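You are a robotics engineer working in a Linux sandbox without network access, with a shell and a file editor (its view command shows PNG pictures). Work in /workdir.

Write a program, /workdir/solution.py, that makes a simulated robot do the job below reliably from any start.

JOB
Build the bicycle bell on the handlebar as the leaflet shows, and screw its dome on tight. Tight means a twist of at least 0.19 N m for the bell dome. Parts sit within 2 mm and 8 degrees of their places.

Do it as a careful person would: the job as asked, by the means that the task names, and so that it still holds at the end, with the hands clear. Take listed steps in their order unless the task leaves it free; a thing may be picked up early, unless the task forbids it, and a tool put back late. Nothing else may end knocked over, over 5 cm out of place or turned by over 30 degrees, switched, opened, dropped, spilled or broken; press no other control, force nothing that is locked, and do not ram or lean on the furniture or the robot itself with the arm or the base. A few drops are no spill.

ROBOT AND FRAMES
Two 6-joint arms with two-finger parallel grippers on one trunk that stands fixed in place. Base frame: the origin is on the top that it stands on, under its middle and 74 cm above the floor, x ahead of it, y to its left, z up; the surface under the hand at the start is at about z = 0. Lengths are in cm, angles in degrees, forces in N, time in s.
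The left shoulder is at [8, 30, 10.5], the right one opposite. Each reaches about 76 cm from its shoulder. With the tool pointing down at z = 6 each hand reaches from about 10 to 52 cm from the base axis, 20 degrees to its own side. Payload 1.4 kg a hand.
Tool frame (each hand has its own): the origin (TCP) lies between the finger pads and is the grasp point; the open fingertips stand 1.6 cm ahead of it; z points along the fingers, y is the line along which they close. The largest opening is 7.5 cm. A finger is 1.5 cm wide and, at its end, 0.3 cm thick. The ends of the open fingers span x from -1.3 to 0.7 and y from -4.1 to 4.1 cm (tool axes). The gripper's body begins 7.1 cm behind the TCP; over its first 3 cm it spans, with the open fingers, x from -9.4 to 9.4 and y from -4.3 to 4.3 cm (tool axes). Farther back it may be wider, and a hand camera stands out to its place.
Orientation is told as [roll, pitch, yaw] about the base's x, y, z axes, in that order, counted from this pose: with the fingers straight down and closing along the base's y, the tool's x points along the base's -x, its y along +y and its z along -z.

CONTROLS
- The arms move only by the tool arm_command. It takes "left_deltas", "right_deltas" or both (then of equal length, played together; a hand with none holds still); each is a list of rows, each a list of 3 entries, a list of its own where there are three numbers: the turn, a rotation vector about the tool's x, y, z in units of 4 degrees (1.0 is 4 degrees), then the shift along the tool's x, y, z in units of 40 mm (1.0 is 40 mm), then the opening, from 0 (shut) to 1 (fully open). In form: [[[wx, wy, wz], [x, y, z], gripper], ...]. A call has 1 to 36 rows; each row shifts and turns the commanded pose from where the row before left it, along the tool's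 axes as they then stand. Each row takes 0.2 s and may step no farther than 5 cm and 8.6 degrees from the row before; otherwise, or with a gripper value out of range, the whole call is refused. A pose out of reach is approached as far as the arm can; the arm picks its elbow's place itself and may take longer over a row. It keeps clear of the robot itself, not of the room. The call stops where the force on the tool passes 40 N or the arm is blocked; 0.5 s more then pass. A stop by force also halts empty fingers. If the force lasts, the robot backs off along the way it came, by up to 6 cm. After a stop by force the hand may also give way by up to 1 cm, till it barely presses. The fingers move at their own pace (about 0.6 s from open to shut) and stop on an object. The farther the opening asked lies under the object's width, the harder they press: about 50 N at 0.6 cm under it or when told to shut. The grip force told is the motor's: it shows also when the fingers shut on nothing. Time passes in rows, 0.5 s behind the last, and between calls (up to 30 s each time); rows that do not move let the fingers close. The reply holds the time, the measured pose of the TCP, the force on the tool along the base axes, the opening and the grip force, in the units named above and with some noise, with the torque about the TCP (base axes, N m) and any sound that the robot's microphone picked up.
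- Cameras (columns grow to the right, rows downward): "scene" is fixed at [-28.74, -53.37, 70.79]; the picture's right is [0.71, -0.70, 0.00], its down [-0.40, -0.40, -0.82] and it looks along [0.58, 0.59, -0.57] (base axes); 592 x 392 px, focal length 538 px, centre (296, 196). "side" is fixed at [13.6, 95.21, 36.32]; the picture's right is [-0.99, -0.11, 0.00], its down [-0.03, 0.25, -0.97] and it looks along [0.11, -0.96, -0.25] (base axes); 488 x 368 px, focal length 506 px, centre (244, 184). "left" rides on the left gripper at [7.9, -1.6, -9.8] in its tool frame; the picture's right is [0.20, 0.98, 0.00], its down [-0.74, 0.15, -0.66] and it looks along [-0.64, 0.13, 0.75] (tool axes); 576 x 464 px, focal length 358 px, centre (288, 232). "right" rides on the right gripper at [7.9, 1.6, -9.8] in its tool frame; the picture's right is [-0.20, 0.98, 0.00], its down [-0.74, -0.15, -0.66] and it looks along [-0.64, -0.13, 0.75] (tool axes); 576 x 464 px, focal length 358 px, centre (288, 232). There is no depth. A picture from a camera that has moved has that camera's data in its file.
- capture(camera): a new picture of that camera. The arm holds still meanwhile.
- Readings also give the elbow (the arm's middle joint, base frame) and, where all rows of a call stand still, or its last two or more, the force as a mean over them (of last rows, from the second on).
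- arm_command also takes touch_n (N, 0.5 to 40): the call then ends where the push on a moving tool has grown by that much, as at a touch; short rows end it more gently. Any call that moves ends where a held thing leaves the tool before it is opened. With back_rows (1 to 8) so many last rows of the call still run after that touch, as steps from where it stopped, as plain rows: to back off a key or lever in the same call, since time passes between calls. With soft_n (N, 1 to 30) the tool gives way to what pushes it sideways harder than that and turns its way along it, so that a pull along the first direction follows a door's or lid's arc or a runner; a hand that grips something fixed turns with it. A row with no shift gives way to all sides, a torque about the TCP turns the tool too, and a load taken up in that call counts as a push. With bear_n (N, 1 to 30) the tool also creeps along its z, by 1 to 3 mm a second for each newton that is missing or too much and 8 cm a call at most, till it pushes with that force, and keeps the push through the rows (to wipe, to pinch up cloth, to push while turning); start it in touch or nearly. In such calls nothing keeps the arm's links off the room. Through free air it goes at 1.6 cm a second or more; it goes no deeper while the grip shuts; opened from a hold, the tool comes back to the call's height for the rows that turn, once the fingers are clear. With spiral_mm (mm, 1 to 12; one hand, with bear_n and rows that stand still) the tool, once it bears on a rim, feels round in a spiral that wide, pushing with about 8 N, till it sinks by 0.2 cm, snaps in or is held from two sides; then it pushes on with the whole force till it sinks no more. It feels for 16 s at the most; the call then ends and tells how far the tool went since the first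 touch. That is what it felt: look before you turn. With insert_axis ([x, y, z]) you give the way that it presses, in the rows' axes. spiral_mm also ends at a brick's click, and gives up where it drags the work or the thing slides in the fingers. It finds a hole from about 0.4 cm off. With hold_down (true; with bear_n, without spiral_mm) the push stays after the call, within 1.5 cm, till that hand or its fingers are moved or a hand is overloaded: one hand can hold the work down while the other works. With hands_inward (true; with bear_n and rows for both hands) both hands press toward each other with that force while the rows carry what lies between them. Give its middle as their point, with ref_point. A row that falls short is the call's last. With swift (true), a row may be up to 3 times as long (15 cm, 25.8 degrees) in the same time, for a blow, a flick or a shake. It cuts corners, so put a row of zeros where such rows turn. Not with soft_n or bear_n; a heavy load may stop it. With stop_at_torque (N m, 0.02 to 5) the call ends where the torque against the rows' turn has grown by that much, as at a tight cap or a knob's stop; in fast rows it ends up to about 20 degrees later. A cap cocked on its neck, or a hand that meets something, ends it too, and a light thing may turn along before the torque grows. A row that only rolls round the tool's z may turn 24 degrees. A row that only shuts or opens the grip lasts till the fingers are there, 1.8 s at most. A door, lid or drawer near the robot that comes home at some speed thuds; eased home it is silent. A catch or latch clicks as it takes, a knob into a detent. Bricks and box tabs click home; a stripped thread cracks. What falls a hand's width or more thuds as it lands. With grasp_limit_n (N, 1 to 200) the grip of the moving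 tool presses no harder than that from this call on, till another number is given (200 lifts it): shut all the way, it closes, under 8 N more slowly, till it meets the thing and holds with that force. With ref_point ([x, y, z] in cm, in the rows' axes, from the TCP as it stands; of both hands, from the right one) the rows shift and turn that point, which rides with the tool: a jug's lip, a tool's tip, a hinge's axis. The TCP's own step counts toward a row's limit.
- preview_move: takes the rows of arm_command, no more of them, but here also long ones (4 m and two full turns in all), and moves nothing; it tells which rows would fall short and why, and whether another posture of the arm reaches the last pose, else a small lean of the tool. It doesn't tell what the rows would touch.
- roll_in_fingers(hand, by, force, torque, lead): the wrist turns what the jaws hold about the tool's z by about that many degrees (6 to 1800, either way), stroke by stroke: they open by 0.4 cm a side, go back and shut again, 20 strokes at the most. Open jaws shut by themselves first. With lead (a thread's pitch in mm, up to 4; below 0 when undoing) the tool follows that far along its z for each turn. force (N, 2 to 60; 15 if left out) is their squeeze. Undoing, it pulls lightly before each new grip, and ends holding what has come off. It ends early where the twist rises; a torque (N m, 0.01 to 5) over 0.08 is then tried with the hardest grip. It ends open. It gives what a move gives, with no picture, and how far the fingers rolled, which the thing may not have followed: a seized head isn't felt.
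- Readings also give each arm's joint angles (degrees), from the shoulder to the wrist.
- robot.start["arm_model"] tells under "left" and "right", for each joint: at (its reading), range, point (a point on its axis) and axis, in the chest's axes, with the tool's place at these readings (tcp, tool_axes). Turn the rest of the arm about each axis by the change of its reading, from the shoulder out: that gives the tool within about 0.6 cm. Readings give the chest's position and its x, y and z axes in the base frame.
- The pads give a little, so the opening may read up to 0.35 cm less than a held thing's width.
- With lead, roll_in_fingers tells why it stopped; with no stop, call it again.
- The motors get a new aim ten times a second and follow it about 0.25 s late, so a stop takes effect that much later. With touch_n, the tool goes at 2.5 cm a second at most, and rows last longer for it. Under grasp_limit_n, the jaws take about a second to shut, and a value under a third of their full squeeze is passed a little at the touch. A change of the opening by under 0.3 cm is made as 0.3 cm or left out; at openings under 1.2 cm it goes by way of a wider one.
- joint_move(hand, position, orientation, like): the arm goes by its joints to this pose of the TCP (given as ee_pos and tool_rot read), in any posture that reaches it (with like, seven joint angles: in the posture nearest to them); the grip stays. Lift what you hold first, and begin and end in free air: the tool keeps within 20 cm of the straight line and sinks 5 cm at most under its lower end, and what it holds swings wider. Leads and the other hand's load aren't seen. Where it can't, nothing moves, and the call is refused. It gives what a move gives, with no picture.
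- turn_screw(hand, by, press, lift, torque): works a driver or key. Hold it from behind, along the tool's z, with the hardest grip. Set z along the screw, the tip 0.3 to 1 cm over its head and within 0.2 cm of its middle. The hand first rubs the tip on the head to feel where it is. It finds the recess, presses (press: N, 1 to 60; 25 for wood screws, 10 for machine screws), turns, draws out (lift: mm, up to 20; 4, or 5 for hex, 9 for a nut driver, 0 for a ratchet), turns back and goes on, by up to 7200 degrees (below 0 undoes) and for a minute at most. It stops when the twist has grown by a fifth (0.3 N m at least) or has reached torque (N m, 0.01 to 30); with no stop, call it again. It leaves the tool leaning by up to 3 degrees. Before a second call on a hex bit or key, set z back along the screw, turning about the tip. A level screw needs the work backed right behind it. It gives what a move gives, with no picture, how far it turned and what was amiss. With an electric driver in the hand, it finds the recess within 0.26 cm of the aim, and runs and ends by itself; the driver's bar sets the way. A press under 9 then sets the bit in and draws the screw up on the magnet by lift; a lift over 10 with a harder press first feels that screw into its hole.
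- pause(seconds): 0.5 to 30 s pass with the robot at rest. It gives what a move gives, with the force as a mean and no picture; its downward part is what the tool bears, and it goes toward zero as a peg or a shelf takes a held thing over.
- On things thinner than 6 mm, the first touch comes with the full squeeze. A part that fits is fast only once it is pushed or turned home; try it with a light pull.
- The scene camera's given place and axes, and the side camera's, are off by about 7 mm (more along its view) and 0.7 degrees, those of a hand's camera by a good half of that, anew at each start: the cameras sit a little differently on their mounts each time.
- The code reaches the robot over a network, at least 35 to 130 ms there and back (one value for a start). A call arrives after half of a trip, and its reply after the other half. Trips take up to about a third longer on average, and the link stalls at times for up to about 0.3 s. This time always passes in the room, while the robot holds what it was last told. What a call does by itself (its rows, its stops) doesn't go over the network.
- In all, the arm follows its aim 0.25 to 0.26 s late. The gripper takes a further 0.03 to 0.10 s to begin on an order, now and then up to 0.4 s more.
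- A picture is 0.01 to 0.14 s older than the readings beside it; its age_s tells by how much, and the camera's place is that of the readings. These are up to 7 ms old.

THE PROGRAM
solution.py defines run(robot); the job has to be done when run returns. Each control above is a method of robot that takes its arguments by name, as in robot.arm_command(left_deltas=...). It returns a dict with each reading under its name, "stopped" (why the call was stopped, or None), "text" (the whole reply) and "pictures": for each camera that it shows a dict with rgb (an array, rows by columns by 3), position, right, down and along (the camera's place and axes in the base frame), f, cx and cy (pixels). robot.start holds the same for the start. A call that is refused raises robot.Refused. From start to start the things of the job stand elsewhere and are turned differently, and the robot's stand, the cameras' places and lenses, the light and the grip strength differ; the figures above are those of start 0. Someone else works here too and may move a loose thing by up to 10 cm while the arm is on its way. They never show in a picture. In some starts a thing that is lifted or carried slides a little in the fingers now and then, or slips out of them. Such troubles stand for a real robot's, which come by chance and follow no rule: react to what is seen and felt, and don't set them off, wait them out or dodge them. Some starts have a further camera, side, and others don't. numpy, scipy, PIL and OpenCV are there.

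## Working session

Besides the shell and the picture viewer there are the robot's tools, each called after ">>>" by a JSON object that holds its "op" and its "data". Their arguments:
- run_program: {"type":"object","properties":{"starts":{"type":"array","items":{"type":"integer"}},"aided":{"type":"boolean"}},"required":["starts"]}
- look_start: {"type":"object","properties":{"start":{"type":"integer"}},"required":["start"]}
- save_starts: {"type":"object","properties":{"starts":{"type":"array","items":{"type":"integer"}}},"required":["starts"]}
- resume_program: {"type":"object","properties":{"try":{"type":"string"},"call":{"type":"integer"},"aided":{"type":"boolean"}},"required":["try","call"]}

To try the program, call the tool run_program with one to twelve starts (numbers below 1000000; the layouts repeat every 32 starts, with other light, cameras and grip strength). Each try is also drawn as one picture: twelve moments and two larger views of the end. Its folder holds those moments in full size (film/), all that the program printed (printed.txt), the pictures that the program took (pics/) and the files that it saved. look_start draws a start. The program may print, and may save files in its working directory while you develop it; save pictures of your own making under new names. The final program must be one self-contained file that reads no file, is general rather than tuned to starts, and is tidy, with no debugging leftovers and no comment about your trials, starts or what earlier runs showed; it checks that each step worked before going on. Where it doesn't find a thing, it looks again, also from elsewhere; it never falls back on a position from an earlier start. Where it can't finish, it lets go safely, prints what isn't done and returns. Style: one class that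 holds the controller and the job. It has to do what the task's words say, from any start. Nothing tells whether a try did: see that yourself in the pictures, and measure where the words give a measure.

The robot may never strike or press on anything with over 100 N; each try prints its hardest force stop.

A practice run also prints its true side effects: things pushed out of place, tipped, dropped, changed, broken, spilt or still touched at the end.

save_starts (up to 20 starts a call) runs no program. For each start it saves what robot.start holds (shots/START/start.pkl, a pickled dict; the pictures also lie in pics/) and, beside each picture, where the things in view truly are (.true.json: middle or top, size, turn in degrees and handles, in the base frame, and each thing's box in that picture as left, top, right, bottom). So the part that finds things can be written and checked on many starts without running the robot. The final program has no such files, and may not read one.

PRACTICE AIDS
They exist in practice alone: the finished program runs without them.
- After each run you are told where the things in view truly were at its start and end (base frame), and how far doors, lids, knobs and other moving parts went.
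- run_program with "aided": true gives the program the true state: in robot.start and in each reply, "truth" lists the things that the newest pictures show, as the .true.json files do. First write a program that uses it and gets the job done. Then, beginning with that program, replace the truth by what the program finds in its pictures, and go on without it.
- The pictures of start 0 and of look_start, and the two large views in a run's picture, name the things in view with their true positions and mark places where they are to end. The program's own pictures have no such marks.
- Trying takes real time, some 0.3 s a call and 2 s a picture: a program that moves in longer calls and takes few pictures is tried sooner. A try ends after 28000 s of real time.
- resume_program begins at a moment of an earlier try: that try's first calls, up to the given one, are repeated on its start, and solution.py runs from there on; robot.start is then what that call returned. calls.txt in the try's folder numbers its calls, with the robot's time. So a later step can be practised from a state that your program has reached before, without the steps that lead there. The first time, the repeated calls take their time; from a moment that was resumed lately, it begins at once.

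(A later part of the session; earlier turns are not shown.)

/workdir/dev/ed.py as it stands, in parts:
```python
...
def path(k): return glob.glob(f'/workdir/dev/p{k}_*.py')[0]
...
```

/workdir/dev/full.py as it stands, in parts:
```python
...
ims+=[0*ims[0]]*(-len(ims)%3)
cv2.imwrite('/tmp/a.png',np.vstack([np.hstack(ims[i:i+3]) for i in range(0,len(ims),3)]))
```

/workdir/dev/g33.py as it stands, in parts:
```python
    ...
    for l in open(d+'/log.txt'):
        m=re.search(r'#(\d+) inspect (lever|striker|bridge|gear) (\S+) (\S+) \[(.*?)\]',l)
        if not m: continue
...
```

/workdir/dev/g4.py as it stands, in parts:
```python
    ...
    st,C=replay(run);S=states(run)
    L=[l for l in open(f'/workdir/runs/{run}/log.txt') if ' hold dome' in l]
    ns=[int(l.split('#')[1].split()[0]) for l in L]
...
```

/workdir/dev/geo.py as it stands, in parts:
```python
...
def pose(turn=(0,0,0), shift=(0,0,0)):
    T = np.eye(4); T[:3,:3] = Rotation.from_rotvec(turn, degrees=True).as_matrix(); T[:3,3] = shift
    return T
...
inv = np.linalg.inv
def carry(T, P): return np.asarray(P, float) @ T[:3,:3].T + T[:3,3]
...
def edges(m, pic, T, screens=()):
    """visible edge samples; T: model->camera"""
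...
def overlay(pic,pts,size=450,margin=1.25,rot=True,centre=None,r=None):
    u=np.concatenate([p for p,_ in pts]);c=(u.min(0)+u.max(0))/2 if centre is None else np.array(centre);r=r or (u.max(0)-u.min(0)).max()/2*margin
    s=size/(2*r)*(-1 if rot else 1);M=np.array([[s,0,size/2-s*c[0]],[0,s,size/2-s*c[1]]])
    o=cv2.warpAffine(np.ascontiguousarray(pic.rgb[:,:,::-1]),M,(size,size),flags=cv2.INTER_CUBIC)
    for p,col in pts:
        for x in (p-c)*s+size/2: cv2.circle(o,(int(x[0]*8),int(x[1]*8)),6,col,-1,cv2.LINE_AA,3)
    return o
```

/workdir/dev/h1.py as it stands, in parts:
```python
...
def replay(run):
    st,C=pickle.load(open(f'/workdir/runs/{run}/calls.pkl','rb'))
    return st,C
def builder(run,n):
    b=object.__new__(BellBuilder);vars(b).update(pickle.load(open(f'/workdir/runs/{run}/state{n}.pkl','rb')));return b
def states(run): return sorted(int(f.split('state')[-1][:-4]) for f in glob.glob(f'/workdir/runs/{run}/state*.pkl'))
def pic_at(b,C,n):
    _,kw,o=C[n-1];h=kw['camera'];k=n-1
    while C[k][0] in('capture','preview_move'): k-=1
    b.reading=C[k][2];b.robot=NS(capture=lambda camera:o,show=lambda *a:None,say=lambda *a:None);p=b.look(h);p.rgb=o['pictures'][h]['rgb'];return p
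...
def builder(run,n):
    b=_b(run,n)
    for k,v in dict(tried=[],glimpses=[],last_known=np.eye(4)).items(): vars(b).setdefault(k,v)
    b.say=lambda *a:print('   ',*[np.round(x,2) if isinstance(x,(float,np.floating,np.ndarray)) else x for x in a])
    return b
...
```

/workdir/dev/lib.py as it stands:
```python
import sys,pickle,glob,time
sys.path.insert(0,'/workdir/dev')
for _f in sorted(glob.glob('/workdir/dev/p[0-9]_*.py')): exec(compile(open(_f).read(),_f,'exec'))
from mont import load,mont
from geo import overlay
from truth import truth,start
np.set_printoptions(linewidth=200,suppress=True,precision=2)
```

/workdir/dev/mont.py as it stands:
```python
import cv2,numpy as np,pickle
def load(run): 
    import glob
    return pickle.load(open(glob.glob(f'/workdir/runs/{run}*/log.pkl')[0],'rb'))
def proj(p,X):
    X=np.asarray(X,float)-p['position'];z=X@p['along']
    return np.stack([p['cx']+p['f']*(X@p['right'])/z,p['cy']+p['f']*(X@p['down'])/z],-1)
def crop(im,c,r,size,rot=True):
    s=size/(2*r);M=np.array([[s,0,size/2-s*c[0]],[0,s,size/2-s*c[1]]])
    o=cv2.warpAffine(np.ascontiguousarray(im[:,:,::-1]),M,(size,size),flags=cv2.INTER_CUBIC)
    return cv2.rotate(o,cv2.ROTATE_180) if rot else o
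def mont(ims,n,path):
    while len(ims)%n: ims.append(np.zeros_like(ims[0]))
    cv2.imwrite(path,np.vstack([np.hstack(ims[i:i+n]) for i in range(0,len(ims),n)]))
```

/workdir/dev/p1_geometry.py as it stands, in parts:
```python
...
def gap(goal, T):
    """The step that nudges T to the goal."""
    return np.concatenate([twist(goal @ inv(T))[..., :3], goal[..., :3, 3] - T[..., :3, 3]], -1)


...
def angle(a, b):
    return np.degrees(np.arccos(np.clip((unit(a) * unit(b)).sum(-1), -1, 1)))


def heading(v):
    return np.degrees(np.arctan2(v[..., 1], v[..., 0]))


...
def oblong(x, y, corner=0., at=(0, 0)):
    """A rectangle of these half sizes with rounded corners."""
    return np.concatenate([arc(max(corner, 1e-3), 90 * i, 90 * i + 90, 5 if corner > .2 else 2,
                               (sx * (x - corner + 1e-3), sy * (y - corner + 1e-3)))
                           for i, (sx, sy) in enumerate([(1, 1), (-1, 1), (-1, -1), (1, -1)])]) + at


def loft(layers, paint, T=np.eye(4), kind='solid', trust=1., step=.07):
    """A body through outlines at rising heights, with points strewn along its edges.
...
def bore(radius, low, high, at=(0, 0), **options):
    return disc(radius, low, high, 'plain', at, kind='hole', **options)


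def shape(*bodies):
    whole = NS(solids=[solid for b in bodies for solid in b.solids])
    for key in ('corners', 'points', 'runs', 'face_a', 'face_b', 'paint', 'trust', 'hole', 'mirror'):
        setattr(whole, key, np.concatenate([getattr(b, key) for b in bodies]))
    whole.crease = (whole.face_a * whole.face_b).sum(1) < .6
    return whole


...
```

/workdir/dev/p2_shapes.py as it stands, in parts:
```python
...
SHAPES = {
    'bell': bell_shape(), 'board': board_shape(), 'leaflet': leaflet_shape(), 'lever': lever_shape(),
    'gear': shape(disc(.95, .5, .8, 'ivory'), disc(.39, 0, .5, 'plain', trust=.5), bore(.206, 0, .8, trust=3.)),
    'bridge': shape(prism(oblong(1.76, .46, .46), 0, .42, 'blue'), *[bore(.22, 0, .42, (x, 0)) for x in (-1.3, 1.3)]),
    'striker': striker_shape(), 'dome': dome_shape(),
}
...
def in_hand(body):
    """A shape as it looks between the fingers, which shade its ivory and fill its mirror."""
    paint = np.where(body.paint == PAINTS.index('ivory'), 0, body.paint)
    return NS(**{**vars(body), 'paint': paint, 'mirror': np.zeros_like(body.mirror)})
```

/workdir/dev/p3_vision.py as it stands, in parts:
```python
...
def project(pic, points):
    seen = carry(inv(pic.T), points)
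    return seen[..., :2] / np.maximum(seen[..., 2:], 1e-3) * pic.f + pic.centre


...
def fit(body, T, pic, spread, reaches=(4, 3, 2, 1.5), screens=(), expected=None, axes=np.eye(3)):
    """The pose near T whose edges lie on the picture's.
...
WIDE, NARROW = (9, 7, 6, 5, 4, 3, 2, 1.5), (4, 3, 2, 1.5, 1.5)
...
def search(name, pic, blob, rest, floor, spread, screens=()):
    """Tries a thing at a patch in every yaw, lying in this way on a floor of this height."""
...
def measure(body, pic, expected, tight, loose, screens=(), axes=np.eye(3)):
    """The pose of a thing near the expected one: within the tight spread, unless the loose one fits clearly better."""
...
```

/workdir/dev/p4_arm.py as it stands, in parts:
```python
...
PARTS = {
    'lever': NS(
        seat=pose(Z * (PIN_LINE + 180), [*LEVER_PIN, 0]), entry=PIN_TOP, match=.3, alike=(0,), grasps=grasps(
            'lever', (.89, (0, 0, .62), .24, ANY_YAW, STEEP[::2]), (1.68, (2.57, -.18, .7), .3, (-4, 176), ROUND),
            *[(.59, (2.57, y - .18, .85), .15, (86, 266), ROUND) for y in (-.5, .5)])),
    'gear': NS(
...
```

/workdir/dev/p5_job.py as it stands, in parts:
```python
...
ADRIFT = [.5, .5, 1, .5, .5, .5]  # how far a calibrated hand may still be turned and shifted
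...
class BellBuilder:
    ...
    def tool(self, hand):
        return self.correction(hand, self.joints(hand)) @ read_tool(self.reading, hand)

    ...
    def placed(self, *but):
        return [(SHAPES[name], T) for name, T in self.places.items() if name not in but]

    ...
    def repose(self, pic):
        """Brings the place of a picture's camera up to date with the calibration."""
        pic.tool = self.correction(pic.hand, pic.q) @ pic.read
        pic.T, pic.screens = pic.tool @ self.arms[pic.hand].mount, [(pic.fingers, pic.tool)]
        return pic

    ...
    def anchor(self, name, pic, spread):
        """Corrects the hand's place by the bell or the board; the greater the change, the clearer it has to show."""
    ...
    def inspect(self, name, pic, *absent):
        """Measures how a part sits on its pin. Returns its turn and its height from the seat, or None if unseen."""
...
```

```bash
cd /workdir/dev; cat > g34.py <<'EOF'
from h1 import *
import sys,re
runs=sorted(os.path.basename(d) for d in glob.glob('/workdir/runs/049_start*'))[int(sys.argv[1])::2]
for run in runs:
    st,C=replay(run);S=states(run);cache={}
    for l in open(f'/workdir/runs/{run}/log.txt'):
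        m=re.search(r'#(\d+) inspect (lever|striker|bridge|gear) (\S+) (\S+)',l)
        if not m: continue
        n,name=int(m[1]),m[2];s=max(k for k in S if k<n)
        b=builder(run,s);b.say=lambda *a:None;pic=pic_at(b,C,n)
        if n>s+1: b.arms[pic.hand].drift=np.eye(4);b.repose(pic)
        b.places.setdefault(name,b.places['bell']@PARTS[name].seat)
        b.anchor('bell',pic,ADRIFT)
        rec=[];b.robot.show=lambda pic,t,l:rec.append(t[0][1]);b.inspect(name,pic)
        body,scr=in_hand(SHAPES[name]),b.placed(name)
        f0=fit(body,rec[-1],pic,[2,2,10,.02,.02,.15],NARROW,scr)
        f1=max((fit(body,rec[-1],pic,[20,20,20,.4,.4,.3],R,scr) for R in (WIDE,WIDE[3:]+NARROW)),key=lambda f:f.match)
        print(run[-3:],n,name,m[3],round(f0.match,2),round(f1.match,2),gap(f1.T,f0.T).round(1),flush=True)
EOF
cat par.sh; time sh par.sh g34.py > /tmp/g34.txt; wc -l /tmp/g34.txt; awk '$6-$5>.04' /tmp/g34.txt; grep "^617" /tmp/g34.txt | grep bridge
```

```text
export OMP_NUM_THREADS=1 OPENBLAS_NUM_THREADS=1; (python $1 0 $2 $3 > o0.txt 2>&1 & python $1 1 $2 $3 > o1.txt 2>&1; wait); cat o0.txt o1.txt
132 /tmp/g34.txt
614 81 lever 0.72 0.73 0.78 [ 0.6  0.4  0.2 -0.1  0.  -0.1]
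614 222 lever 0.79 0.79 0.87 [ 0.  -1.3  0.  -0.1  0.1 -0.1]
616 133 gear 0.68 0.7 0.75 [-3.4  4.9  0.5 -0.1 -0.1  0.1]
620 159 gear 0.65 0.67 0.77 [-4.3  3.7 -0.  -0.1 -0.1  0.2]
620 392 lever 0.78 0.83 0.91 [-1.6 -4.6  1.4 -0.1  0.1 -0.1]
622 130 gear 0.69 0.7 0.76 [-3.1  1.5  2.3 -0.  -0.1  0.2]
622 194 lever 0.68 0.7 0.77 [-0.2  0.2  0.2 -0.1  0.2  0.2]
622 394 lever 0.84 0.88 0.94 [-0.9 -3.7  0.9 -0.1  0.1 -0.1]
624 266 bridge 0.58 0.58 0.63 [-3.   2.6  3.8  0.  -0.1  0.1]
624 267 lever 0.67 0.7 0.75 [ 0.9  1.2 -0.4 -0.1  0.1 -0.1]
624 536 lever 0.68 0.7 0.81 [-2.9 -5.5  1.  -0.1  0.1 -0.2]
615 129 gear 0.74 0.75 0.85 [-4.6  2.5 -1.  -0.1 -0.1  0.2]
615 177 bridge 0.88 0.88 0.92 [-0.2  1.2 -0.2 -0.   0.  -0. ]
615 547 lever 0.78 0.82 0.91 [-1.4 -4.3  0.6 -0.1  0.1 -0.2]
617 246 bridge 0.51 0.53 0.77 [-6.7 -8.3  0.6  0.1  0.  -0. ]
617 247 lever 0.75 0.74 0.85 [ 0.1 -0.3 -0.2 -0.   0.  -0.1]
617 868 lever 0.83 0.85 0.91 [-1.4 -3.   0.9 -0.1  0.1 -0.1]
617 886 lever 0.74 0.74 0.78 [-1.4  0.3  0.8 -0.1  0.1 -0.2]
619 130 gear 0.73 0.73 0.79 [-4.   2.2 -0.5 -0.  -0.1  0.1]
619 356 lever 0.82 0.87 0.92 [-1.3 -3.6  0.4 -0.1  0.  -0.1]
623 116 lever 0.72 0.7 0.8 [ 0.2  0.2  0.1 -0.   0.  -0.1]
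623 227 bridge 0.66 0.67 0.72 [-3.1  1.8  2.9  0.1 -0.1  0.1]
623 228 lever 0.74 0.75 0.82 [-0.4 -1.   0.5 -0.1  0.1 -0.1]
623 350 striker 0.63 0.62 0.68 [-0.6 -6.8 -0.7 -0.1 -0.1  0.2]
623 351 bridge 0.72 0.75 0.8 [-3.8 -0.3 -2.5  0.  -0.1 -0. ]
623 490 lever 0.64 0.66 0.74 [-2.6 -4.7  0.7 -0.   0.1 -0.1]
617 246 bridge 0.51 0.53 0.77 [-6.7 -8.3  0.6  0.1  0.  -0. ]
617 698 bridge 0.42 0.43 0.45 [ 3.7  1.8  3.5 -0.1 -0.  -0. ]
real	1m36.565s
user	2m40.752s
sys	0m1.120s
```

```bash
cd /workdir/dev; cat > g35.py <<'EOF'
import glob,re,numpy as np
for d in sorted(glob.glob('../runs/04[0134679]_start*')):
    H=[]
    for l in open(d+'/log.txt'):
        m=re.search(r'#(\d+) hold (\w+) \[(.*?)\] \[(.*?)\] TRUE dz (\S+) free (\S+) tilt (\d+)',l)
        if m: H.append((int(m[1]),m[2],np.array(m[3].split(),float),np.array(m[4].split(),float),int(m[7])))
    for a,b in zip(H,H[1:]):
        if a[1]==b[1] and b[0]-a[0]<8 and abs(a[3][1])>3.5 and a[1]!='dome': print(a[1],d[-3:],a[0],a[2],a[3],'true tilt',a[4],'->',b[4], 'FALSE' if b[4]>a[4]+2 else '')
EOF
python g35.py | sort; python - <<'EOF'
import glob,re,numpy as np,collections
T=collections.defaultdict(list)
for d in sorted(glob.glob('/workdir/runs/04[0134679]_start*')):
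    last=None;n=0
    for l in open(d+'/log.txt'):
        m=re.search(r'hold (\w+) .* tilt (\d+)',l)
        if m: last=m[1],int(m[2])
        if 'home?' in l and last: n+=1
        if ' release ' in l and n: T[last[0]].append((n,last[1]));n=0
for k,v in T.items():
    v=np.array(v);print(k,len(v),'tries',np.bincount(v[:,0]),'tilt',np.bincount(v[:,1].clip(0,15)))
EOF
```

```text
bridge 125 252 [0.66 0.76] [-0.78  7.78 -1.23  0.05 -0.02 -0.  ] true tilt 1 -> 8 FALSE
bridge 294 323 [0.52 0.67] [-1.65  8.93 -1.52 -0.03 -0.01  0.  ] true tilt 1 -> 10 FALSE
bridge 294 334 [0.49 0.61] [ 0.64  7.81 -0.09 -0.   -0.01 -0.  ] true tilt 11 -> 18 FALSE
bridge 297 269 [0.64 0.82] [-1.46  7.64 -0.66 -0.05  0.01  0.  ] true tilt 0 -> 9 FALSE
bridge 302 264 [0.59 0.79] [ 0.64  7.3  -0.47 -0.01  0.    0.  ] true tilt 1 -> 6 FALSE
bridge 310 154 [0.64 0.76] [ 0.73  5.67  0.55 -0.05  0.03  0.  ] true tilt 1 -> 6 FALSE
bridge 316 164 [0.49 0.6 ] [ 0.89  6.41 -0.92 -0.01  0.01  0.  ] true tilt 0 -> 6 FALSE
bridge 318 196 [0.64 0.77] [-1.97  7.53 -1.94  0.09 -0.    0.  ] true tilt 1 -> 7 FALSE
bridge 329 226 [0.76 0.85] [-1.46  6.03 -0.17 -0.05 -0.01  0.  ] true tilt 1 -> 7 FALSE
bridge 361 198 [0.59 0.7 ] [-2.29  8.79 -0.91  0.08 -0.01  0.  ] true tilt 0 -> 9 FALSE
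bridge 361 203 [0.49 0.66] [ 0.83  9.81 -0.16  0.   -0.02 -0.  ] true tilt 10 -> 19 FALSE
bridge 393 235 [0.61 0.72] [-1.16  7.94 -0.25  0.02 -0.01  0.  ] true tilt 1 -> 8 FALSE
bridge 417 217 [0.61 0.82] [0.39 7.86 0.51 0.01 0.01 0.  ] true tilt 1 -> 6 FALSE
bridge 457 216 [0.68 0.77] [-0.46  6.6   1.21 -0.07 -0.01 -0.  ] true tilt 0 -> 7 FALSE
bridge 493 212 [0.69 0.78] [0.64 8.32 0.73 0.06 0.03 0.  ] true tilt 1 -> 7 FALSE
bridge 496 211 [0.69 0.83] [-7.800e-01  1.037e+01 -1.880e+00  5.000e-02 -1.000e-02 -0.000e+00] true tilt 6 -> 4 
bridge 500 228 [0.67 0.78] [ 0.13  5.87 -0.24 -0.    0.02  0.  ] true tilt 1 -> 5 FALSE
bridge 553 205 [0.64 0.79] [-1.74  7.94 -0.74  0.09 -0.01  0.  ] true tilt 0 -> 9 FALSE
bridge 614 195 [0.69 0.78] [-1.14  5.14 -1.04  0.02 -0.   -0.  ] true tilt 3 -> 8 FALSE
bridge 617 207 [0.68 0.79] [-1.81  7.07 -0.88  0.13 -0.    0.  ] true tilt 0 -> 8 FALSE
bridge 623 201 [0.7  0.83] [-0.79  6.68 -0.94 -0.08 -0.01  0.  ] true tilt 1 -> 7 FALSE
bridge 624 240 [0.55 0.73] [-1.48  9.72 -0.71 -0.07 -0.    0.  ] true tilt 1 -> 9 FALSE
bridge 624 248 [0.52 0.67] [-0.41  6.89 -0.85  0.   -0.01 -0.  ] true tilt 10 -> 17 FALSE
gear 368 155 [0.64 0.73] [-0.96 -4.85  0.6  -0.3  -0.01 -0.  ] true tilt 4 -> 0 
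lever 125 58 [0.32 0.41] [-2.04 -9.42 -0.49 -0.06  0.05  0.  ] true tilt 3 -> 10 FALSE
lever 349 51 [0.42 0.69] [-2.360e+00  1.321e+01  1.074e+01  2.900e-01  5.000e-02  1.000e-02] true tilt 13 -> 1 
lever 425 103 [0.47 0.64] [ -1.27 -14.81   5.89  -0.17   0.04   0.  ] true tilt 15 -> 2 
lever 426 54 [0.29 0.76] [-1.400e-01  1.662e+01  8.910e+00  1.700e-01  1.000e-02  1.000e-02] true tilt 16 -> 1 
striker 341 270 [0.53 0.55] [-0.04  4.73 -0.48  0.11  0.    0.  ] true tilt 88 -> 64 
striker 617 531 [0.69 0.68] [ 0.2  -3.58 -0.82  0.06  0.03 -0.  ] true tilt 4 -> 1 
lever 85 tries [ 0 78  7] tilt [13 48 20  2  0  1  0  0  0  0  0  1]
gear 85 tries [ 0 77  8] tilt [ 5 38 22  5  9  2  1  3]
bridge 84 tries [ 0 75  7  2] tilt [ 1 27 21  9  4  2  3  3  2  4  4  1  0  0  0  3]
striker 89 tries [ 0 64 19  3  2  1] tilt [ 5 18 34 12 12  6  1  1]
```

```bash
cd /workdir/dev; cat p2_shapes.py; sed -n 55,139p p1_geometry.py
```

```text
TABLE_TO_FLOOR = 7.3  # height of the bell base's floor over the table
LEVER_PIN, GEAR_PIN, PIN_TOP, POST_TOP = np.array([-1.905, -.405]), np.array([0, 1.36]), 1.23, 2.7
PIN_LINE = heading(GEAR_PIN - LEVER_PIN)
STANDS = {'gear': (4, 3, 1.6), 'bridge': (3.5, 2.8, 2.)}  # where these parts are served, from the board's middle
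BOARD_TOP = 1.2
DOME_RADIUS = 2.88
LEAFLET_LEAN = 28
BENCH = 36, 54  # how far the hands may go from the bell: across the handlebar, where a wall stands, and along it


def bell_shape():
    """The bell's base on its handlebar and bracket; the origin is the middle of its floor, y points to the bracket."""
    bracket, along_bar = pose(shift=[0, 8.55, 0]), pose([-90, 0, 0], [0, 0, -2.23])
    rim = np.r_[arc(2.81, -134, 166, 40), arc(2.69, 166, -134, 40)]
    return shape(
        disc(2.81, -.1, 0, 'plain', trust=.5), disc(2.4, -.4, 0, 'plain', trust=0., step=1),
        prism(rim, 0, .33, 'plain', kind='trim', step=.15),
        *[lathe([(.18, 0), (.18, PIN_TOP - .07), (.11, PIN_TOP)], 'brass', at, trust=2.)
          for at in (LEVER_PIN, GEAR_PIN)],
        disc(.36, 0, .4, 'plain'), lathe([(.23, .4), (.23, POST_TOP - .08), (.15, POST_TOP)], 'plain', trust=2.),
        prism(oblong(3, 5), -TABLE_TO_FLOOR, -6.47, 'blue', T=bracket, trust=.3, step=.25),
        prism(oblong(1.74, 1.83), -6.47, -.64, 'blue', T=bracket, trust=.3, step=.25),
        *[disc(.42, -6.47, -6.45, 'plain', (x, y), T=bracket, kind='trim', step=.2)
          for x, y in product((-2.33, 2.33), (-4.13, 4.13))],
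        *[disc(.35, -.64, -.62, 'plain', (x, 0), T=bracket, kind='trim', step=.2) for x in (-1.2, 1.2)],
        disc(1.11, -6, 12.47, 'plain', T=along_bar, trust=.5, step=.25),
        disc(1.7, -18, -6, 'plain', T=along_bar, trust=0., step=9))


def lever_shape():
    """The origin is the bottom of the hub's hole, x points to the thumb pad."""
    bend = pose([0, 0, -4])
    pad = [(oblong(.294 - cut, .838 - cut, .13 - cut, (2.58, 0)), z)
           for cut, z in ((.07, .07), (0, .14), (0, 1.3), (.07, 1.37))]
    return shape(prism(np.array([(-2.16, -.5), (0, -.44), (0, .44), (-2.16, .5)]), 0, .2, 'red'),
                 prism(oblong(1.2, .35, at=(1.2, 0)), 0, .2, 'red', T=bend), loft(pad, 'red', T=bend),
                 disc(.43, 0, .75, 'red'), bore(.213, 0, .75))


def striker_shape():
    weights = [body for x in (-1.52, 1.52) for body in (disc(.625, 1.23, 1.35, 'brass', (x, 0), trust=2.),
                                                        disc(.29, 1.35, 1.44, 'plain', (x, 0)))]
    return shape(prism(oblong(1.985, .58, .58), .96, 1.16, 'plain'), disc(.39, 0, .96, 'plain'),
                 bore(.255, 0, 1.16), *weights)


def dome_shape():
    def profile(count):
        return [(DOME_RADIUS, 0), *(arc(1, 0, 81, count) ** .74 * [DOME_RADIUS, 1.7] + [0, .87])]

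    return shape(lathe(profile(4), 'plain', trust=0., step=1), lathe(profile(22), 'plain', kind='mirror', step=.25),
                 disc(.47, 2.53, 2.62, 'plain', trust=2.), bore(DOME_RADIUS - .14, 0, .87, step=.25))


def board_shape():
    stands = [disc(.55, BOARD_TOP, 1.6, 'plain', at, trust=0., step=1) for at in product((-3.7, 3.7), (-2.9, 2.9))]
    return shape(prism(oblong(7.5, 6.2), 0, BOARD_TOP, 'wood', step=.3), *stands)


def leaflet_shape():
    """Drawn a little too large; the origin is the middle of its front foot, x points away from the reader."""
    top = oblong(1.5, 23.5, at=(26.5 * np.tan(np.radians(LEAFLET_LEAN)), 0))
    return shape(loft([(oblong(11, 23.5, at=(9.65, 0)), 0), (top, 27.5)], 'bright', step=9))


FINGER = np.array([(-7.1, -9.4, 2.4), (-5.8, -6.9, 2.2), (-4.2, -5.41, 1.77), (-2.9, -4.43, 1.3), (-1.6, -3.39, .81),
                   (-.6, -2.55, .56), (.2, -1.87, .48), (1, -1.09, .37), (1.6, -.44, .29)])  # z, far edge, thickness


def finger_shape(opening, T=np.eye(4)):
    """Both fingers and the palm of a tool at T, as they show; they touch a little farther out."""
    bodies = [prism(oblong(4.5, 5, at=(-4.1, 0)), -10, -7.1, 'plain', T=T, trust=0., step=9)]
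    for side in (1, -1):
        layers = []
        for z, far, thick in FINGER:
            near, pad = .564 + .013 * (1.6 - z), opening / 2 - .012 + .047 * (1.6 - z)
            outline = np.array([(far, pad), (near, pad), (near, pad + thick), (far, pad + min(thick, .45))])
            layers.append(((outline * [1, side])[::side], z - .12))
        for pair in zip(layers, layers[1:]):
            body = loft(pair, 'plain', T=T, step=.12)
            lengthwise, at_tip = np.abs(unit(body.runs) @ T[:3, 2]) > .3, carry(inv(T), body.points)[:, 2] > 1.47
            body.trust *= lengthwise & (pair[0][1] > -4.5) | at_tip
            bodies.append(body)
    return shape(*bodies)


SHAPES = {
    'bell': bell_shape(), 'board': board_shape(), 'leaflet': leaflet_shape(), 'lever': lever_shape(),
    'gear': shape(disc(.95, .5, .8, 'ivory'), disc(.39, 0, .5, 'plain', trust=.5), bore(.206, 0, .8, trust=3.)),
    'bridge': shape(prism(oblong(1.76, .46, .46), 0, .42, 'blue'), *[bore(.22, 0, .42, (x, 0)) for x in (-1.3, 1.3)]),
    'striker': striker_shape(), 'dome': dome_shape(),
}

# How a thing is spotted: the paint and the area of its patch, how far from the patch its anchor may be,
# the yaws that look different, the ways it may lie (roll and pitch), and how well its edges have to match.
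UPRIGHT = (0, 0)
LOOKS = {
    'bell': NS(paint='blue', area=(12, 200), anchor=(0, 8.55, -4.3), span=3, yaws=360, rests=[UPRIGHT], match=.25),
    'board': NS(paint='wood', area=(50, 400), anchor=(0, 0, 1.2), span=4, yaws=180, rests=[UPRIGHT], match=.6),
    'lever': NS(paint='red', area=(1, 12), anchor=(.6, 0, .4), span=1, yaws=360,
                rests=[UPRIGHT, (90, -6), (-90, -2), (180, -12)], match=.5),
    'gear': NS(paint='ivory', area=(.6, 5), anchor=(0, 0, .7), span=.5, yaws=1,
               rests=[UPRIGHT, (42, 0), (90, 0), (180, 0)], match=.5),
    'bridge': NS(paint='blue', area=(.8, 7), anchor=(0, 0, .3), span=.7, yaws=180,
                 rests=[UPRIGHT, (90, 0)], match=.6),
    'striker': NS(paint='brass', area=(.02, 3), anchor=(1.52, 0, 1.3), span=.8, yaws=360,
                  rests=[UPRIGHT, (0, 31), (79, 0), (180, 0)], match=.45),
    'dome': NS(paint='ivory', area=(2, 40), anchor=(0, 0, 1.5), span=1.8, yaws=1,
               rests=[UPRIGHT, (180, 0)], match=.3),
}


def due_match(name, T):
    """How well a part's edges have to match in this pose; upside down, the striker is as grey as the table."""
    return LOOKS[name].match * (.75 if name == 'striker' and T[2, 2] < -.5 else 1)


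def lying(name, rest, floor=0.):
    """A thing's pose when it lies in this way on a floor of this height."""
    T = pose(Y * rest[1]) @ pose(X * rest[0])
    return shifted(T, Z * (floor - carry(T, SHAPES[name].corners)[:, 2].min()))


def in_hand(body):
    """A shape as it looks between the fingers, which shade its ivory and fill its mirror."""
    paint = np.where(body.paint == PAINTS.index('ivory'), 0, body.paint)
    return NS(**{**vars(body), 'paint': paint, 'mirror': np.zeros_like(body.mirror)})
def carry(T, points):
    points = np.asarray(points, float)
    moved = points @ np.swapaxes(T[..., :3, :3], -1, -2)
    return moved + (T[..., None, :3, 3] if points.ndim > 1 else T[..., :3, 3])


def angle(a, b):
    return np.degrees(np.arccos(np.clip((unit(a) * unit(b)).sum(-1), -1, 1)))


def heading(v):
    return np.degrees(np.arctan2(v[..., 1], v[..., 0]))


def wrap(degrees):
    return (degrees + 180) % 360 - 180


# --------------------------------------------------------------------------------------------- shapes

def arc(radius, start=0, end=360, count=20, at=(0, 0)):
    a = np.radians(np.linspace(start, end, count, endpoint=end - start < 360))
    return np.c_[np.cos(a), np.sin(a)] * radius + at


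def oblong(x, y, corner=0., at=(0, 0)):
    """A rectangle of these half sizes with rounded corners."""
    return np.concatenate([arc(max(corner, 1e-3), 90 * i, 90 * i + 90, 5 if corner > .2 else 2,
                               (sx * (x - corner + 1e-3), sy * (y - corner + 1e-3)))
                           for i, (sx, sy) in enumerate([(1, 1), (-1, 1), (-1, -1), (1, -1)])]) + at


def loft(layers, paint, T=np.eye(4), kind='solid', trust=1., step=.07):
    """A body through outlines at rising heights, with points strewn along its edges.

    A 'solid' is convex, hides what is behind it and is in the way; a 'hole', a 'trim' and a 'mirror' only show edges.
    """
    V = carry(T, [np.c_[outline, np.full(len(outline), z)] for outline, z in layers])
    W = np.roll(V, -1, 1)
    sides = unit(np.cross(W[1:] - V[:-1], V[1:] - W[:-1])) * (-1 if kind == 'hole' else 1)
    caps = np.array([-T[:3, 2], T[:3, 2]])
    faces = np.concatenate([np.broadcast_to(caps[0], V[:1].shape), sides, np.broadcast_to(caps[1], V[:1].shape)])

    def flat(*arrays):
        return np.concatenate([a.reshape(-1, 3) for a in arrays])

    starts, spans = flat(V, V[:-1]), flat(W - V, V[1:] - V[:-1])
    counts = np.ceil(norm(spans, axis=1) / step - .1).astype(int)
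    edge = np.repeat(np.arange(len(counts)), counts)
    share = np.concatenate([(np.arange(n) + .5) / n for n in counts if n])
    normals = flat(sides, caps)
    solid = NS(corners=flat(V), normals=normals, offsets=(normals * flat(V[:-1], V[[0, -1], 0])).sum(1))
    return NS(solids=[solid] * (kind == 'solid'), corners=flat(V),
              points=starts[edge] + spans[edge] * share[:, None], runs=spans[edge] / counts[edge, None],
              face_a=flat(faces[:-1], np.roll(sides, 1, 1))[edge], face_b=flat(faces[1:], sides)[edge],
              paint=np.full(len(edge), PAINTS.index(paint)), trust=np.full(len(edge), trust),
              hole=np.full(len(edge), kind == 'hole'), mirror=np.full(len(edge), kind == 'mirror'))


def prism(outline, low, high, paint, **options):
    return loft([(outline, low), (outline, high)], paint, **options)


def lathe(profile, paint, at=(0, 0), **options):
    return loft([(arc(r, count=36 if profile[0][0] > .9 else 16, at=at), z) for r, z in profile], paint, **options)


def disc(radius, low, high, paint, at=(0, 0), **options):
    return lathe([(radius, low), (radius, high)], paint, at, **options)


def bore(radius, low, high, at=(0, 0), **options):
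    return disc(radius, low, high, 'plain', at, kind='hole', **options)


def shape(*bodies):
    whole = NS(solids=[solid for b in bodies for solid in b.solids])
    for key in ('corners', 'points', 'runs', 'face_a', 'face_b', 'paint', 'trust', 'hole', 'mirror'):
        setattr(whole, key, np.concatenate([getattr(b, key) for b in bodies]))
    whole.crease = (whole.face_a * whole.face_b).sum(1) < .6
    return whole


PAINTS = ['plain', 'red', 'blue', 'brass', 'wood', 'ivory', 'bright']
```

```bash
cd /workdir/dev; cat > g36.py <<'EOF'
from h1 import *
import sys,re
from geo import overlay
from mont import mont
# collect pictures of the held bridge before any tilt correction, with the hold as believed
out=[]
for run in sorted(os.path.basename(d) for d in glob.glob('/workdir/runs/049_start*')):
    st,C=replay(run);S=states(run)
    for l in open(f'/workdir/runs/{run}/log.txt'):
        m=re.search(r'#(\d+) hold bridge .* tilt (\d+)',l)
        if not m: continue
        n=int(m[1]);later=[k for k in S if k>=n]
        b=builder(run,later[0]);pic=pic_at(b,C,n);held=b.arms[pic.hand].held
        if held is None or held.name!='bridge': continue
        t=[t for t in C[n-1][2]['truth'] if t['name']=='bridge'][0]
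        out.append((run[-3:],n,int(m[2]),pic,pic.tool@held.T,b.placed('leaflet','board'),l.split('hold')[1][:60]))
        break
pickle.dump(out,open('bridges.pkl','wb'))
ims=[]
for run,n,tilt,pic,T,scr,l in out:
    print(run,n,tilt,l)
    body=in_hand(SHAPES['bridge']);axes=pic.tool[:3,:3]
    c=carry(T,body.corners).mean(0)
    im=overlay(NS(rgb=((pic.rgb/255.)**.6*255).astype(np.uint8)),[],600,centre=project(pic,c),r=2.3*pic.f/norm(c-pic.T[:3,3]))[150:450]
    cv2.putText(im,f'{run} {n} {tilt}',(3,14),0,.5,(0,255,255));ims.append(im)
mont(ims,3,'/tmp/a.png')
EOF
python g36.py
```

```text
614 171 1  bridge [0.72 0.78] [-0.1   0.3  -0.21  0.04 -0.02  0.  ] TRTraceback (most recent call last):
  File "/workdir/dev/g36.py", line 24, in <module>
    im=overlay(NS(rgb=((pic.rgb/255.)**.6*255).astype(np.uint8)),[],600,centre=project(pic,c),r=2.3*pic.f/norm(c-pic.T[:3,3]))[150:450]
       ~~~~~~~^^^^^^^^^^^^^^^^^^^^^^^^^^^^^^^^^^^^^^^^^^^^^^^^^^^^^^^^^^^^^^^^^^^^^^^^^^^^^^^^^^^^^^^^^^^^^^^^^^^^^^^^^^^^^^^^
  File "/workdir/dev/geo.py", line 81, in overlay
    u=np.concatenate([p for p,_ in pts]);c=(u.min(0)+u.max(0))/2 if centre is None else np.array(centre);r=r or (u.max(0)-u.min(0)).max()/2*margin
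ValueError: need at least one array to concatenate
```

View /tmp/a.png

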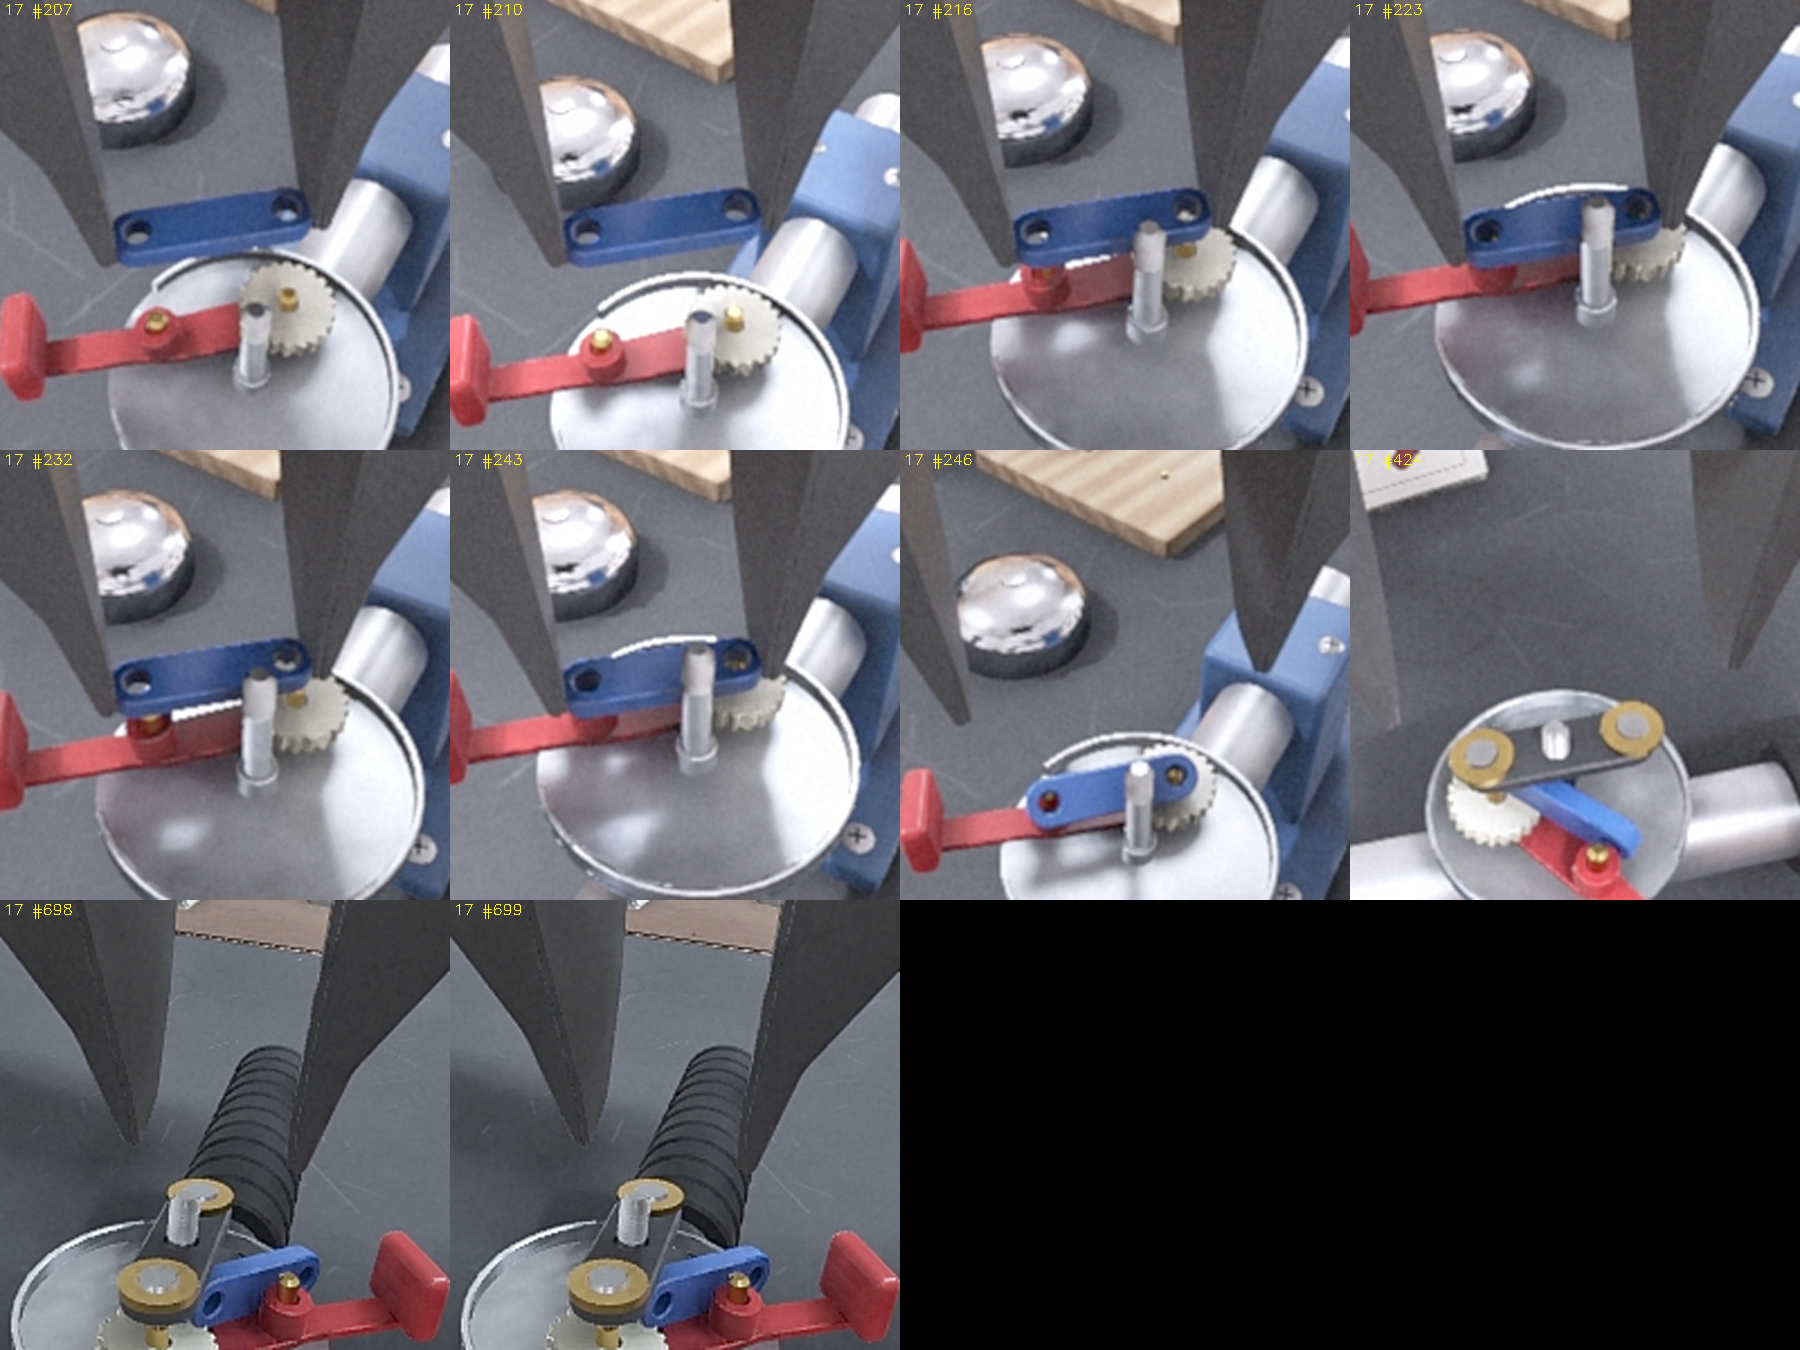

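```bash
cd /workdir/dev; cat > g37.py <<'EOF'
from h1 import *
from geo import overlay
from mont import mont
out=pickle.load(open('bridges.pkl','rb'));ims=[];keep=[]
for run,n,tilt,pic,T,scr,l in out:
    body=in_hand(SHAPES['bridge']);axes=pic.tool[:3,:3]
    top=carry(T,Z*.3);T=pose(Z*heading(T[:3,0]),top-Z*.3)
    f=measure(body,pic,T,[.3,.3,2,.2,.05,.01],[.3,.3,2,.2,.05,.01],scr,axes);T=f.T
    g=fit(body,T,pic,[3,8,5,.3,.04,.015],WIDE[3:]+NARROW,scr,T,axes)
    print(run,n,tilt,round(f.match,2),round(g.match,2),gap(inv(pic.tool)@g.T,inv(pic.tool)@T),'view',round(angle(pic.T[:3,3]-T[:3,3],Z)))
    keep.append((run,n,tilt,pic,T,scr))
    c=carry(T,body.corners).mean(0)
    im=overlay(NS(rgb=((pic.rgb/255.)**.6*255).astype(np.uint8)),[(edges(body,T,pic,scr,stride=2).pixels,(0,255,0))],600,centre=project(pic,c),r=2.3*pic.f/norm(c-pic.T[:3,3]))[150:450]
    cv2.putText(im,f'{run} {n} {tilt}',(3,14),0,.5,(0,255,255));ims.append(im)
mont(ims,3,'/tmp/a.png');pickle.dump(keep,open('bridges2.pkl','wb'))
EOF
python g37.py
```

```text
614 171 1 0.74 0.78 [-0.18  5.98 -0.47  0.02 -0.01 -0.  ] view 36
615 158 0 0.81 0.82 [-0.84 -2.09 -0.69 -0.01  0.    0.  ] view 30
616 158 1 0.73 0.81 [ 0.29  4.08  0.42  0.01  0.   -0.  ] view 45
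617 207 0 0.71 0.79 [-1.47  7.8  -1.33  0.01 -0.    0.  ] view 33
618 178 2 0.82 0.87 [-0.04  4.9   0.09  0.01  0.   -0.  ] view 42
619 156 1 0.84 0.85 [-0.05 -1.32 -0.05 -0.01  0.    0.  ] view 40
620 192 1 0.84 0.86 [-1.01 -1.27 -0.68 -0.01  0.01  0.  ] view 35
621 183 1 0.87 0.88 [-0.2  -1.73 -0.17 -0.01  0.    0.  ] view 34
622 155 1 0.82 0.88 [-0.25  5.05 -0.08  0.01  0.   -0.  ] view 42
623 201 1 0.68 0.83 [-0.21  7.24 -0.58  0.03 -0.    0.  ] view 35
624 240 1 0.56 0.74 [-1.27 10.22 -1.34  0.02  0.    0.  ] view 33
625 146 1 0.73 0.79 [-0.86  7.2  -0.7   0.02 -0.01 -0.  ] view 28
```

View /tmp/a.png

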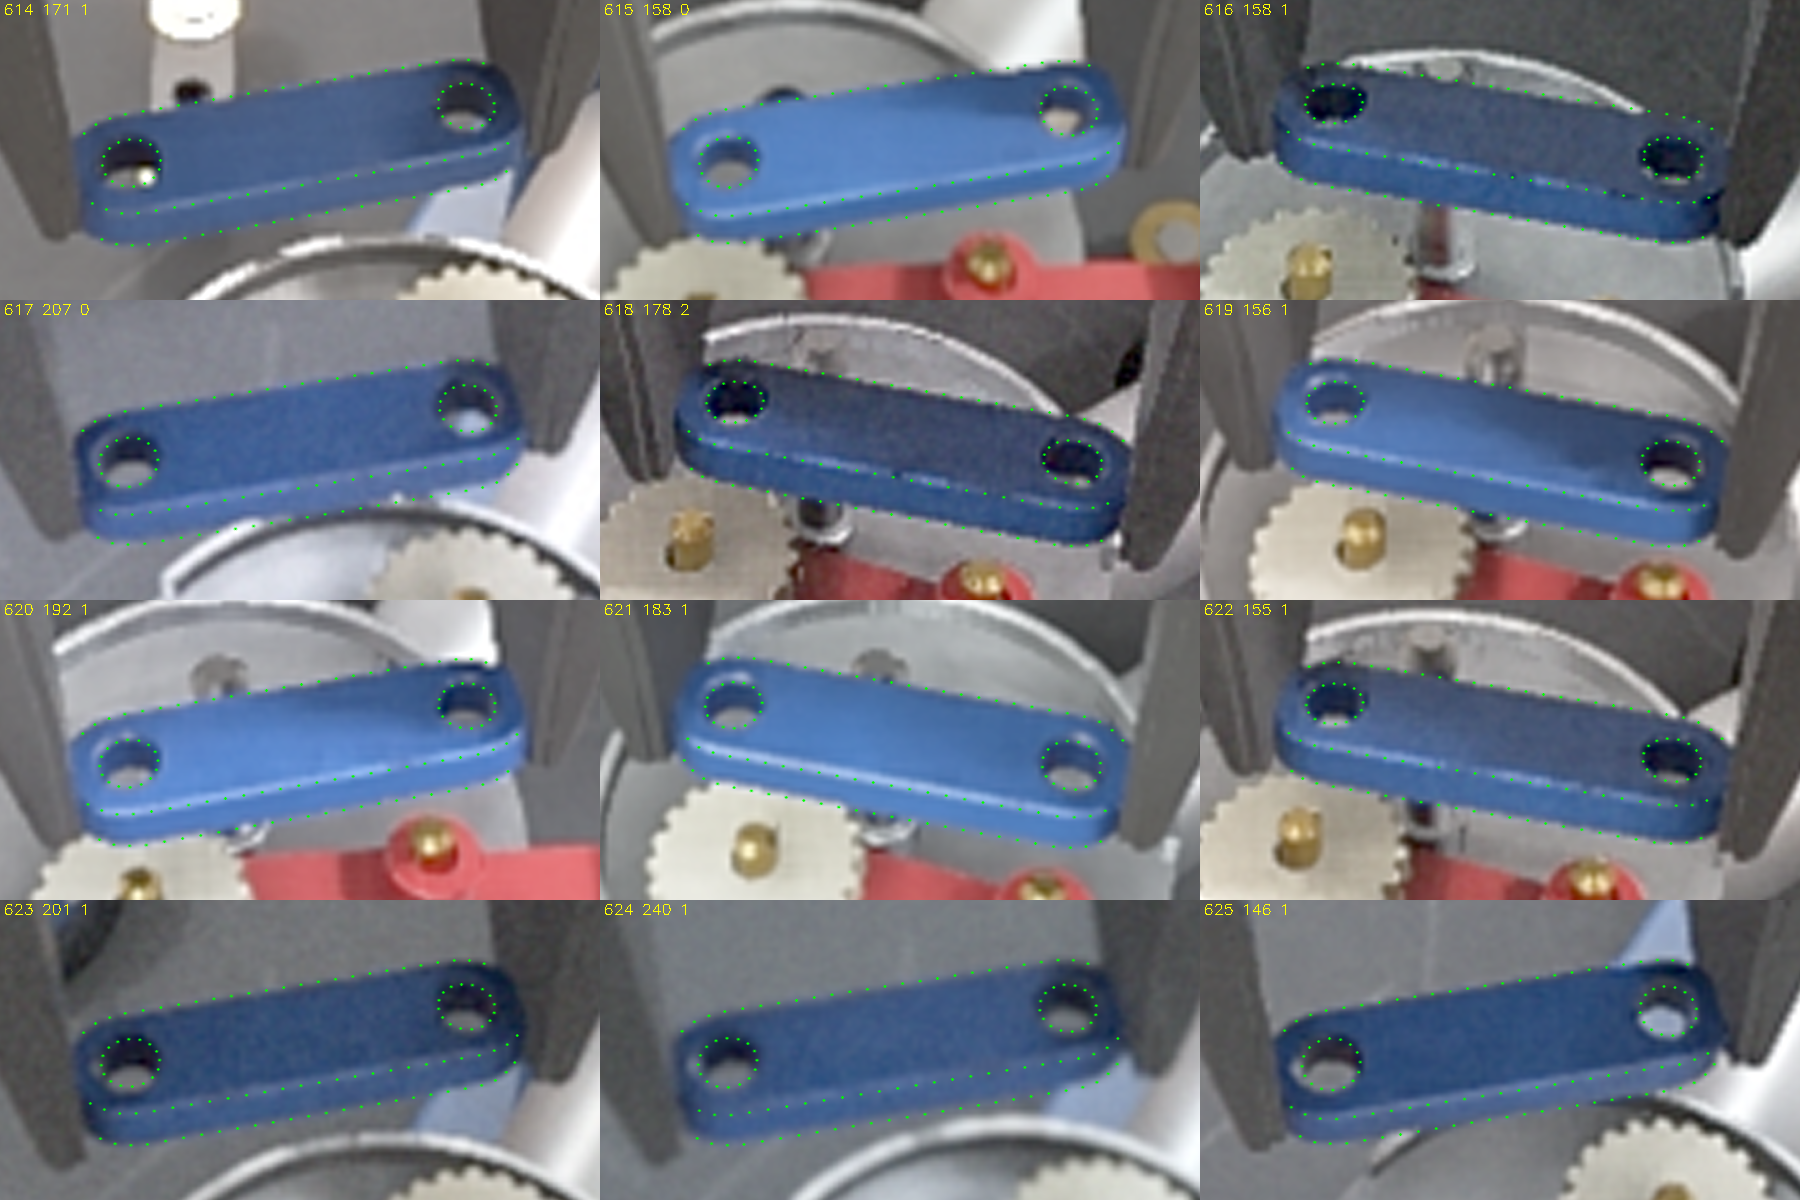

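```bash
cd /workdir/dev; cat > g38.py <<'EOF'
from h1 import *
import sys
K=pickle.load(open('bridges2.pkl','rb'))
def mk(L,W,H,c,r,tr=1.):
    return shape(loft([(oblong(L-cut,W-cut,W-cut),z) for cut,z in((c,0),(0,c),(0,H-c),(c,H))],'blue'),*[bore(r,0,H,(x,0),trust=tr) for x in(-1.3,1.3)])
def ev(body):
    R=[]
    for run,n,tilt,pic,T,scr in K:
        axes=pic.tool[:3,:3]
        f=fit(body,T,pic,[.3,.3,2,.2,.05,.01],NARROW,scr,T,axes)
        g=max((fit(body,T,pic,[3,8,5,.3,.04,.015],RR,scr,T,axes) for RR in(NARROW,WIDE)),key=lambda f:f.match)
        R.append([f.match,g.match-f.match,gap(inv(pic.tool)@g.T,inv(pic.tool)@T)[1],gap(inv(pic.tool)@f.T,inv(pic.tool)@T)[3]])
    R=np.array(R);return f'match {R[:,0].mean():.3f} min {R[:,0].min():.2f} gain max {R[:,1].max():.2f} tilt {R[:,2].mean():.1f}+-{R[:,2].std():.1f} dx {R[:,3].mean():.3f}+-{R[:,3].std():.3f}'
if sys.argv[1]=='0':
    print('old',ev(SHAPES['bridge']))
    b=NS(**vars(SHAPES['bridge']));b.crease=b.crease&b.hole;print('no crease',ev(b))
for i,(W,H,c,r) in enumerate(product((.46,.475,.49),(.42,.45),(.03,.05),(.22,))):
    if i%2==int(sys.argv[1]): print(W,H,c,r,ev(mk(1.3+W,W,H,c,r)),flush=True)
EOF
sh par.sh g38.py; python - <<'EOF'
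import pickle
st,C=pickle.load(open('/workdir/runs/049_start620/calls.pkl','rb'))
print([t for t in st['truth'] if t['name']=='bridge'])
EOF
```

```text
old match 0.762 min 0.57 gain max 0.17 tilt 3.8+-4.1 dx -0.000+-0.002
no crease match 0.802 min 0.63 gain max 0.16 tilt 3.4+-3.2 dx -0.002+-0.003
0.46 0.42 0.03 0.22 match 0.835 min 0.79 gain max 0.05 tilt -2.6+-1.6 dx -0.003+-0.004
0.46 0.45 0.03 0.22 match 0.828 min 0.69 gain max 0.08 tilt -0.1+-2.8 dx 0.008+-0.004
0.475 0.42 0.03 0.22 match 0.831 min 0.67 gain max 0.11 tilt 1.4+-2.3 dx -0.003+-0.003
0.475 0.45 0.03 0.22 match 0.755 min 0.57 gain max 0.21 tilt 5.2+-2.7 dx 0.010+-0.006
0.49 0.42 0.03 0.22 match 0.741 min 0.55 gain max 0.23 tilt 6.1+-2.3 dx -0.001+-0.008
0.49 0.45 0.03 0.22 match 0.627 min 0.52 gain max 0.32 tilt 9.6+-2.6 dx 0.014+-0.013
0.46 0.42 0.05 0.22 match 0.746 min 0.65 gain max 0.18 tilt -5.7+-1.3 dx 0.000+-0.006
0.46 0.45 0.05 0.22 match 0.808 min 0.77 gain max 0.09 tilt -3.9+-1.6 dx 0.009+-0.006
0.475 0.42 0.05 0.22 match 0.832 min 0.77 gain max 0.07 tilt -2.3+-1.8 dx -0.003+-0.005
0.475 0.45 0.05 0.22 match 0.823 min 0.67 gain max 0.10 tilt 0.3+-2.4 dx 0.008+-0.004
0.49 0.42 0.05 0.22 match 0.825 min 0.65 gain max 0.13 tilt 1.7+-2.2 dx -0.004+-0.004
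0.49 0.45 0.05 0.22 match 0.748 min 0.56 gain max 0.22 tilt 5.3+-2.4 dx 0.010+-0.007
[{'name': 'bridge', 'centre': [13.9, 12.9, 2.2], 'size': [3.5, 0.9, 0.5], 'yaw': -109.0, 'tilt': 0, 'foot_top_z': [2.0, 2.5]}]
```

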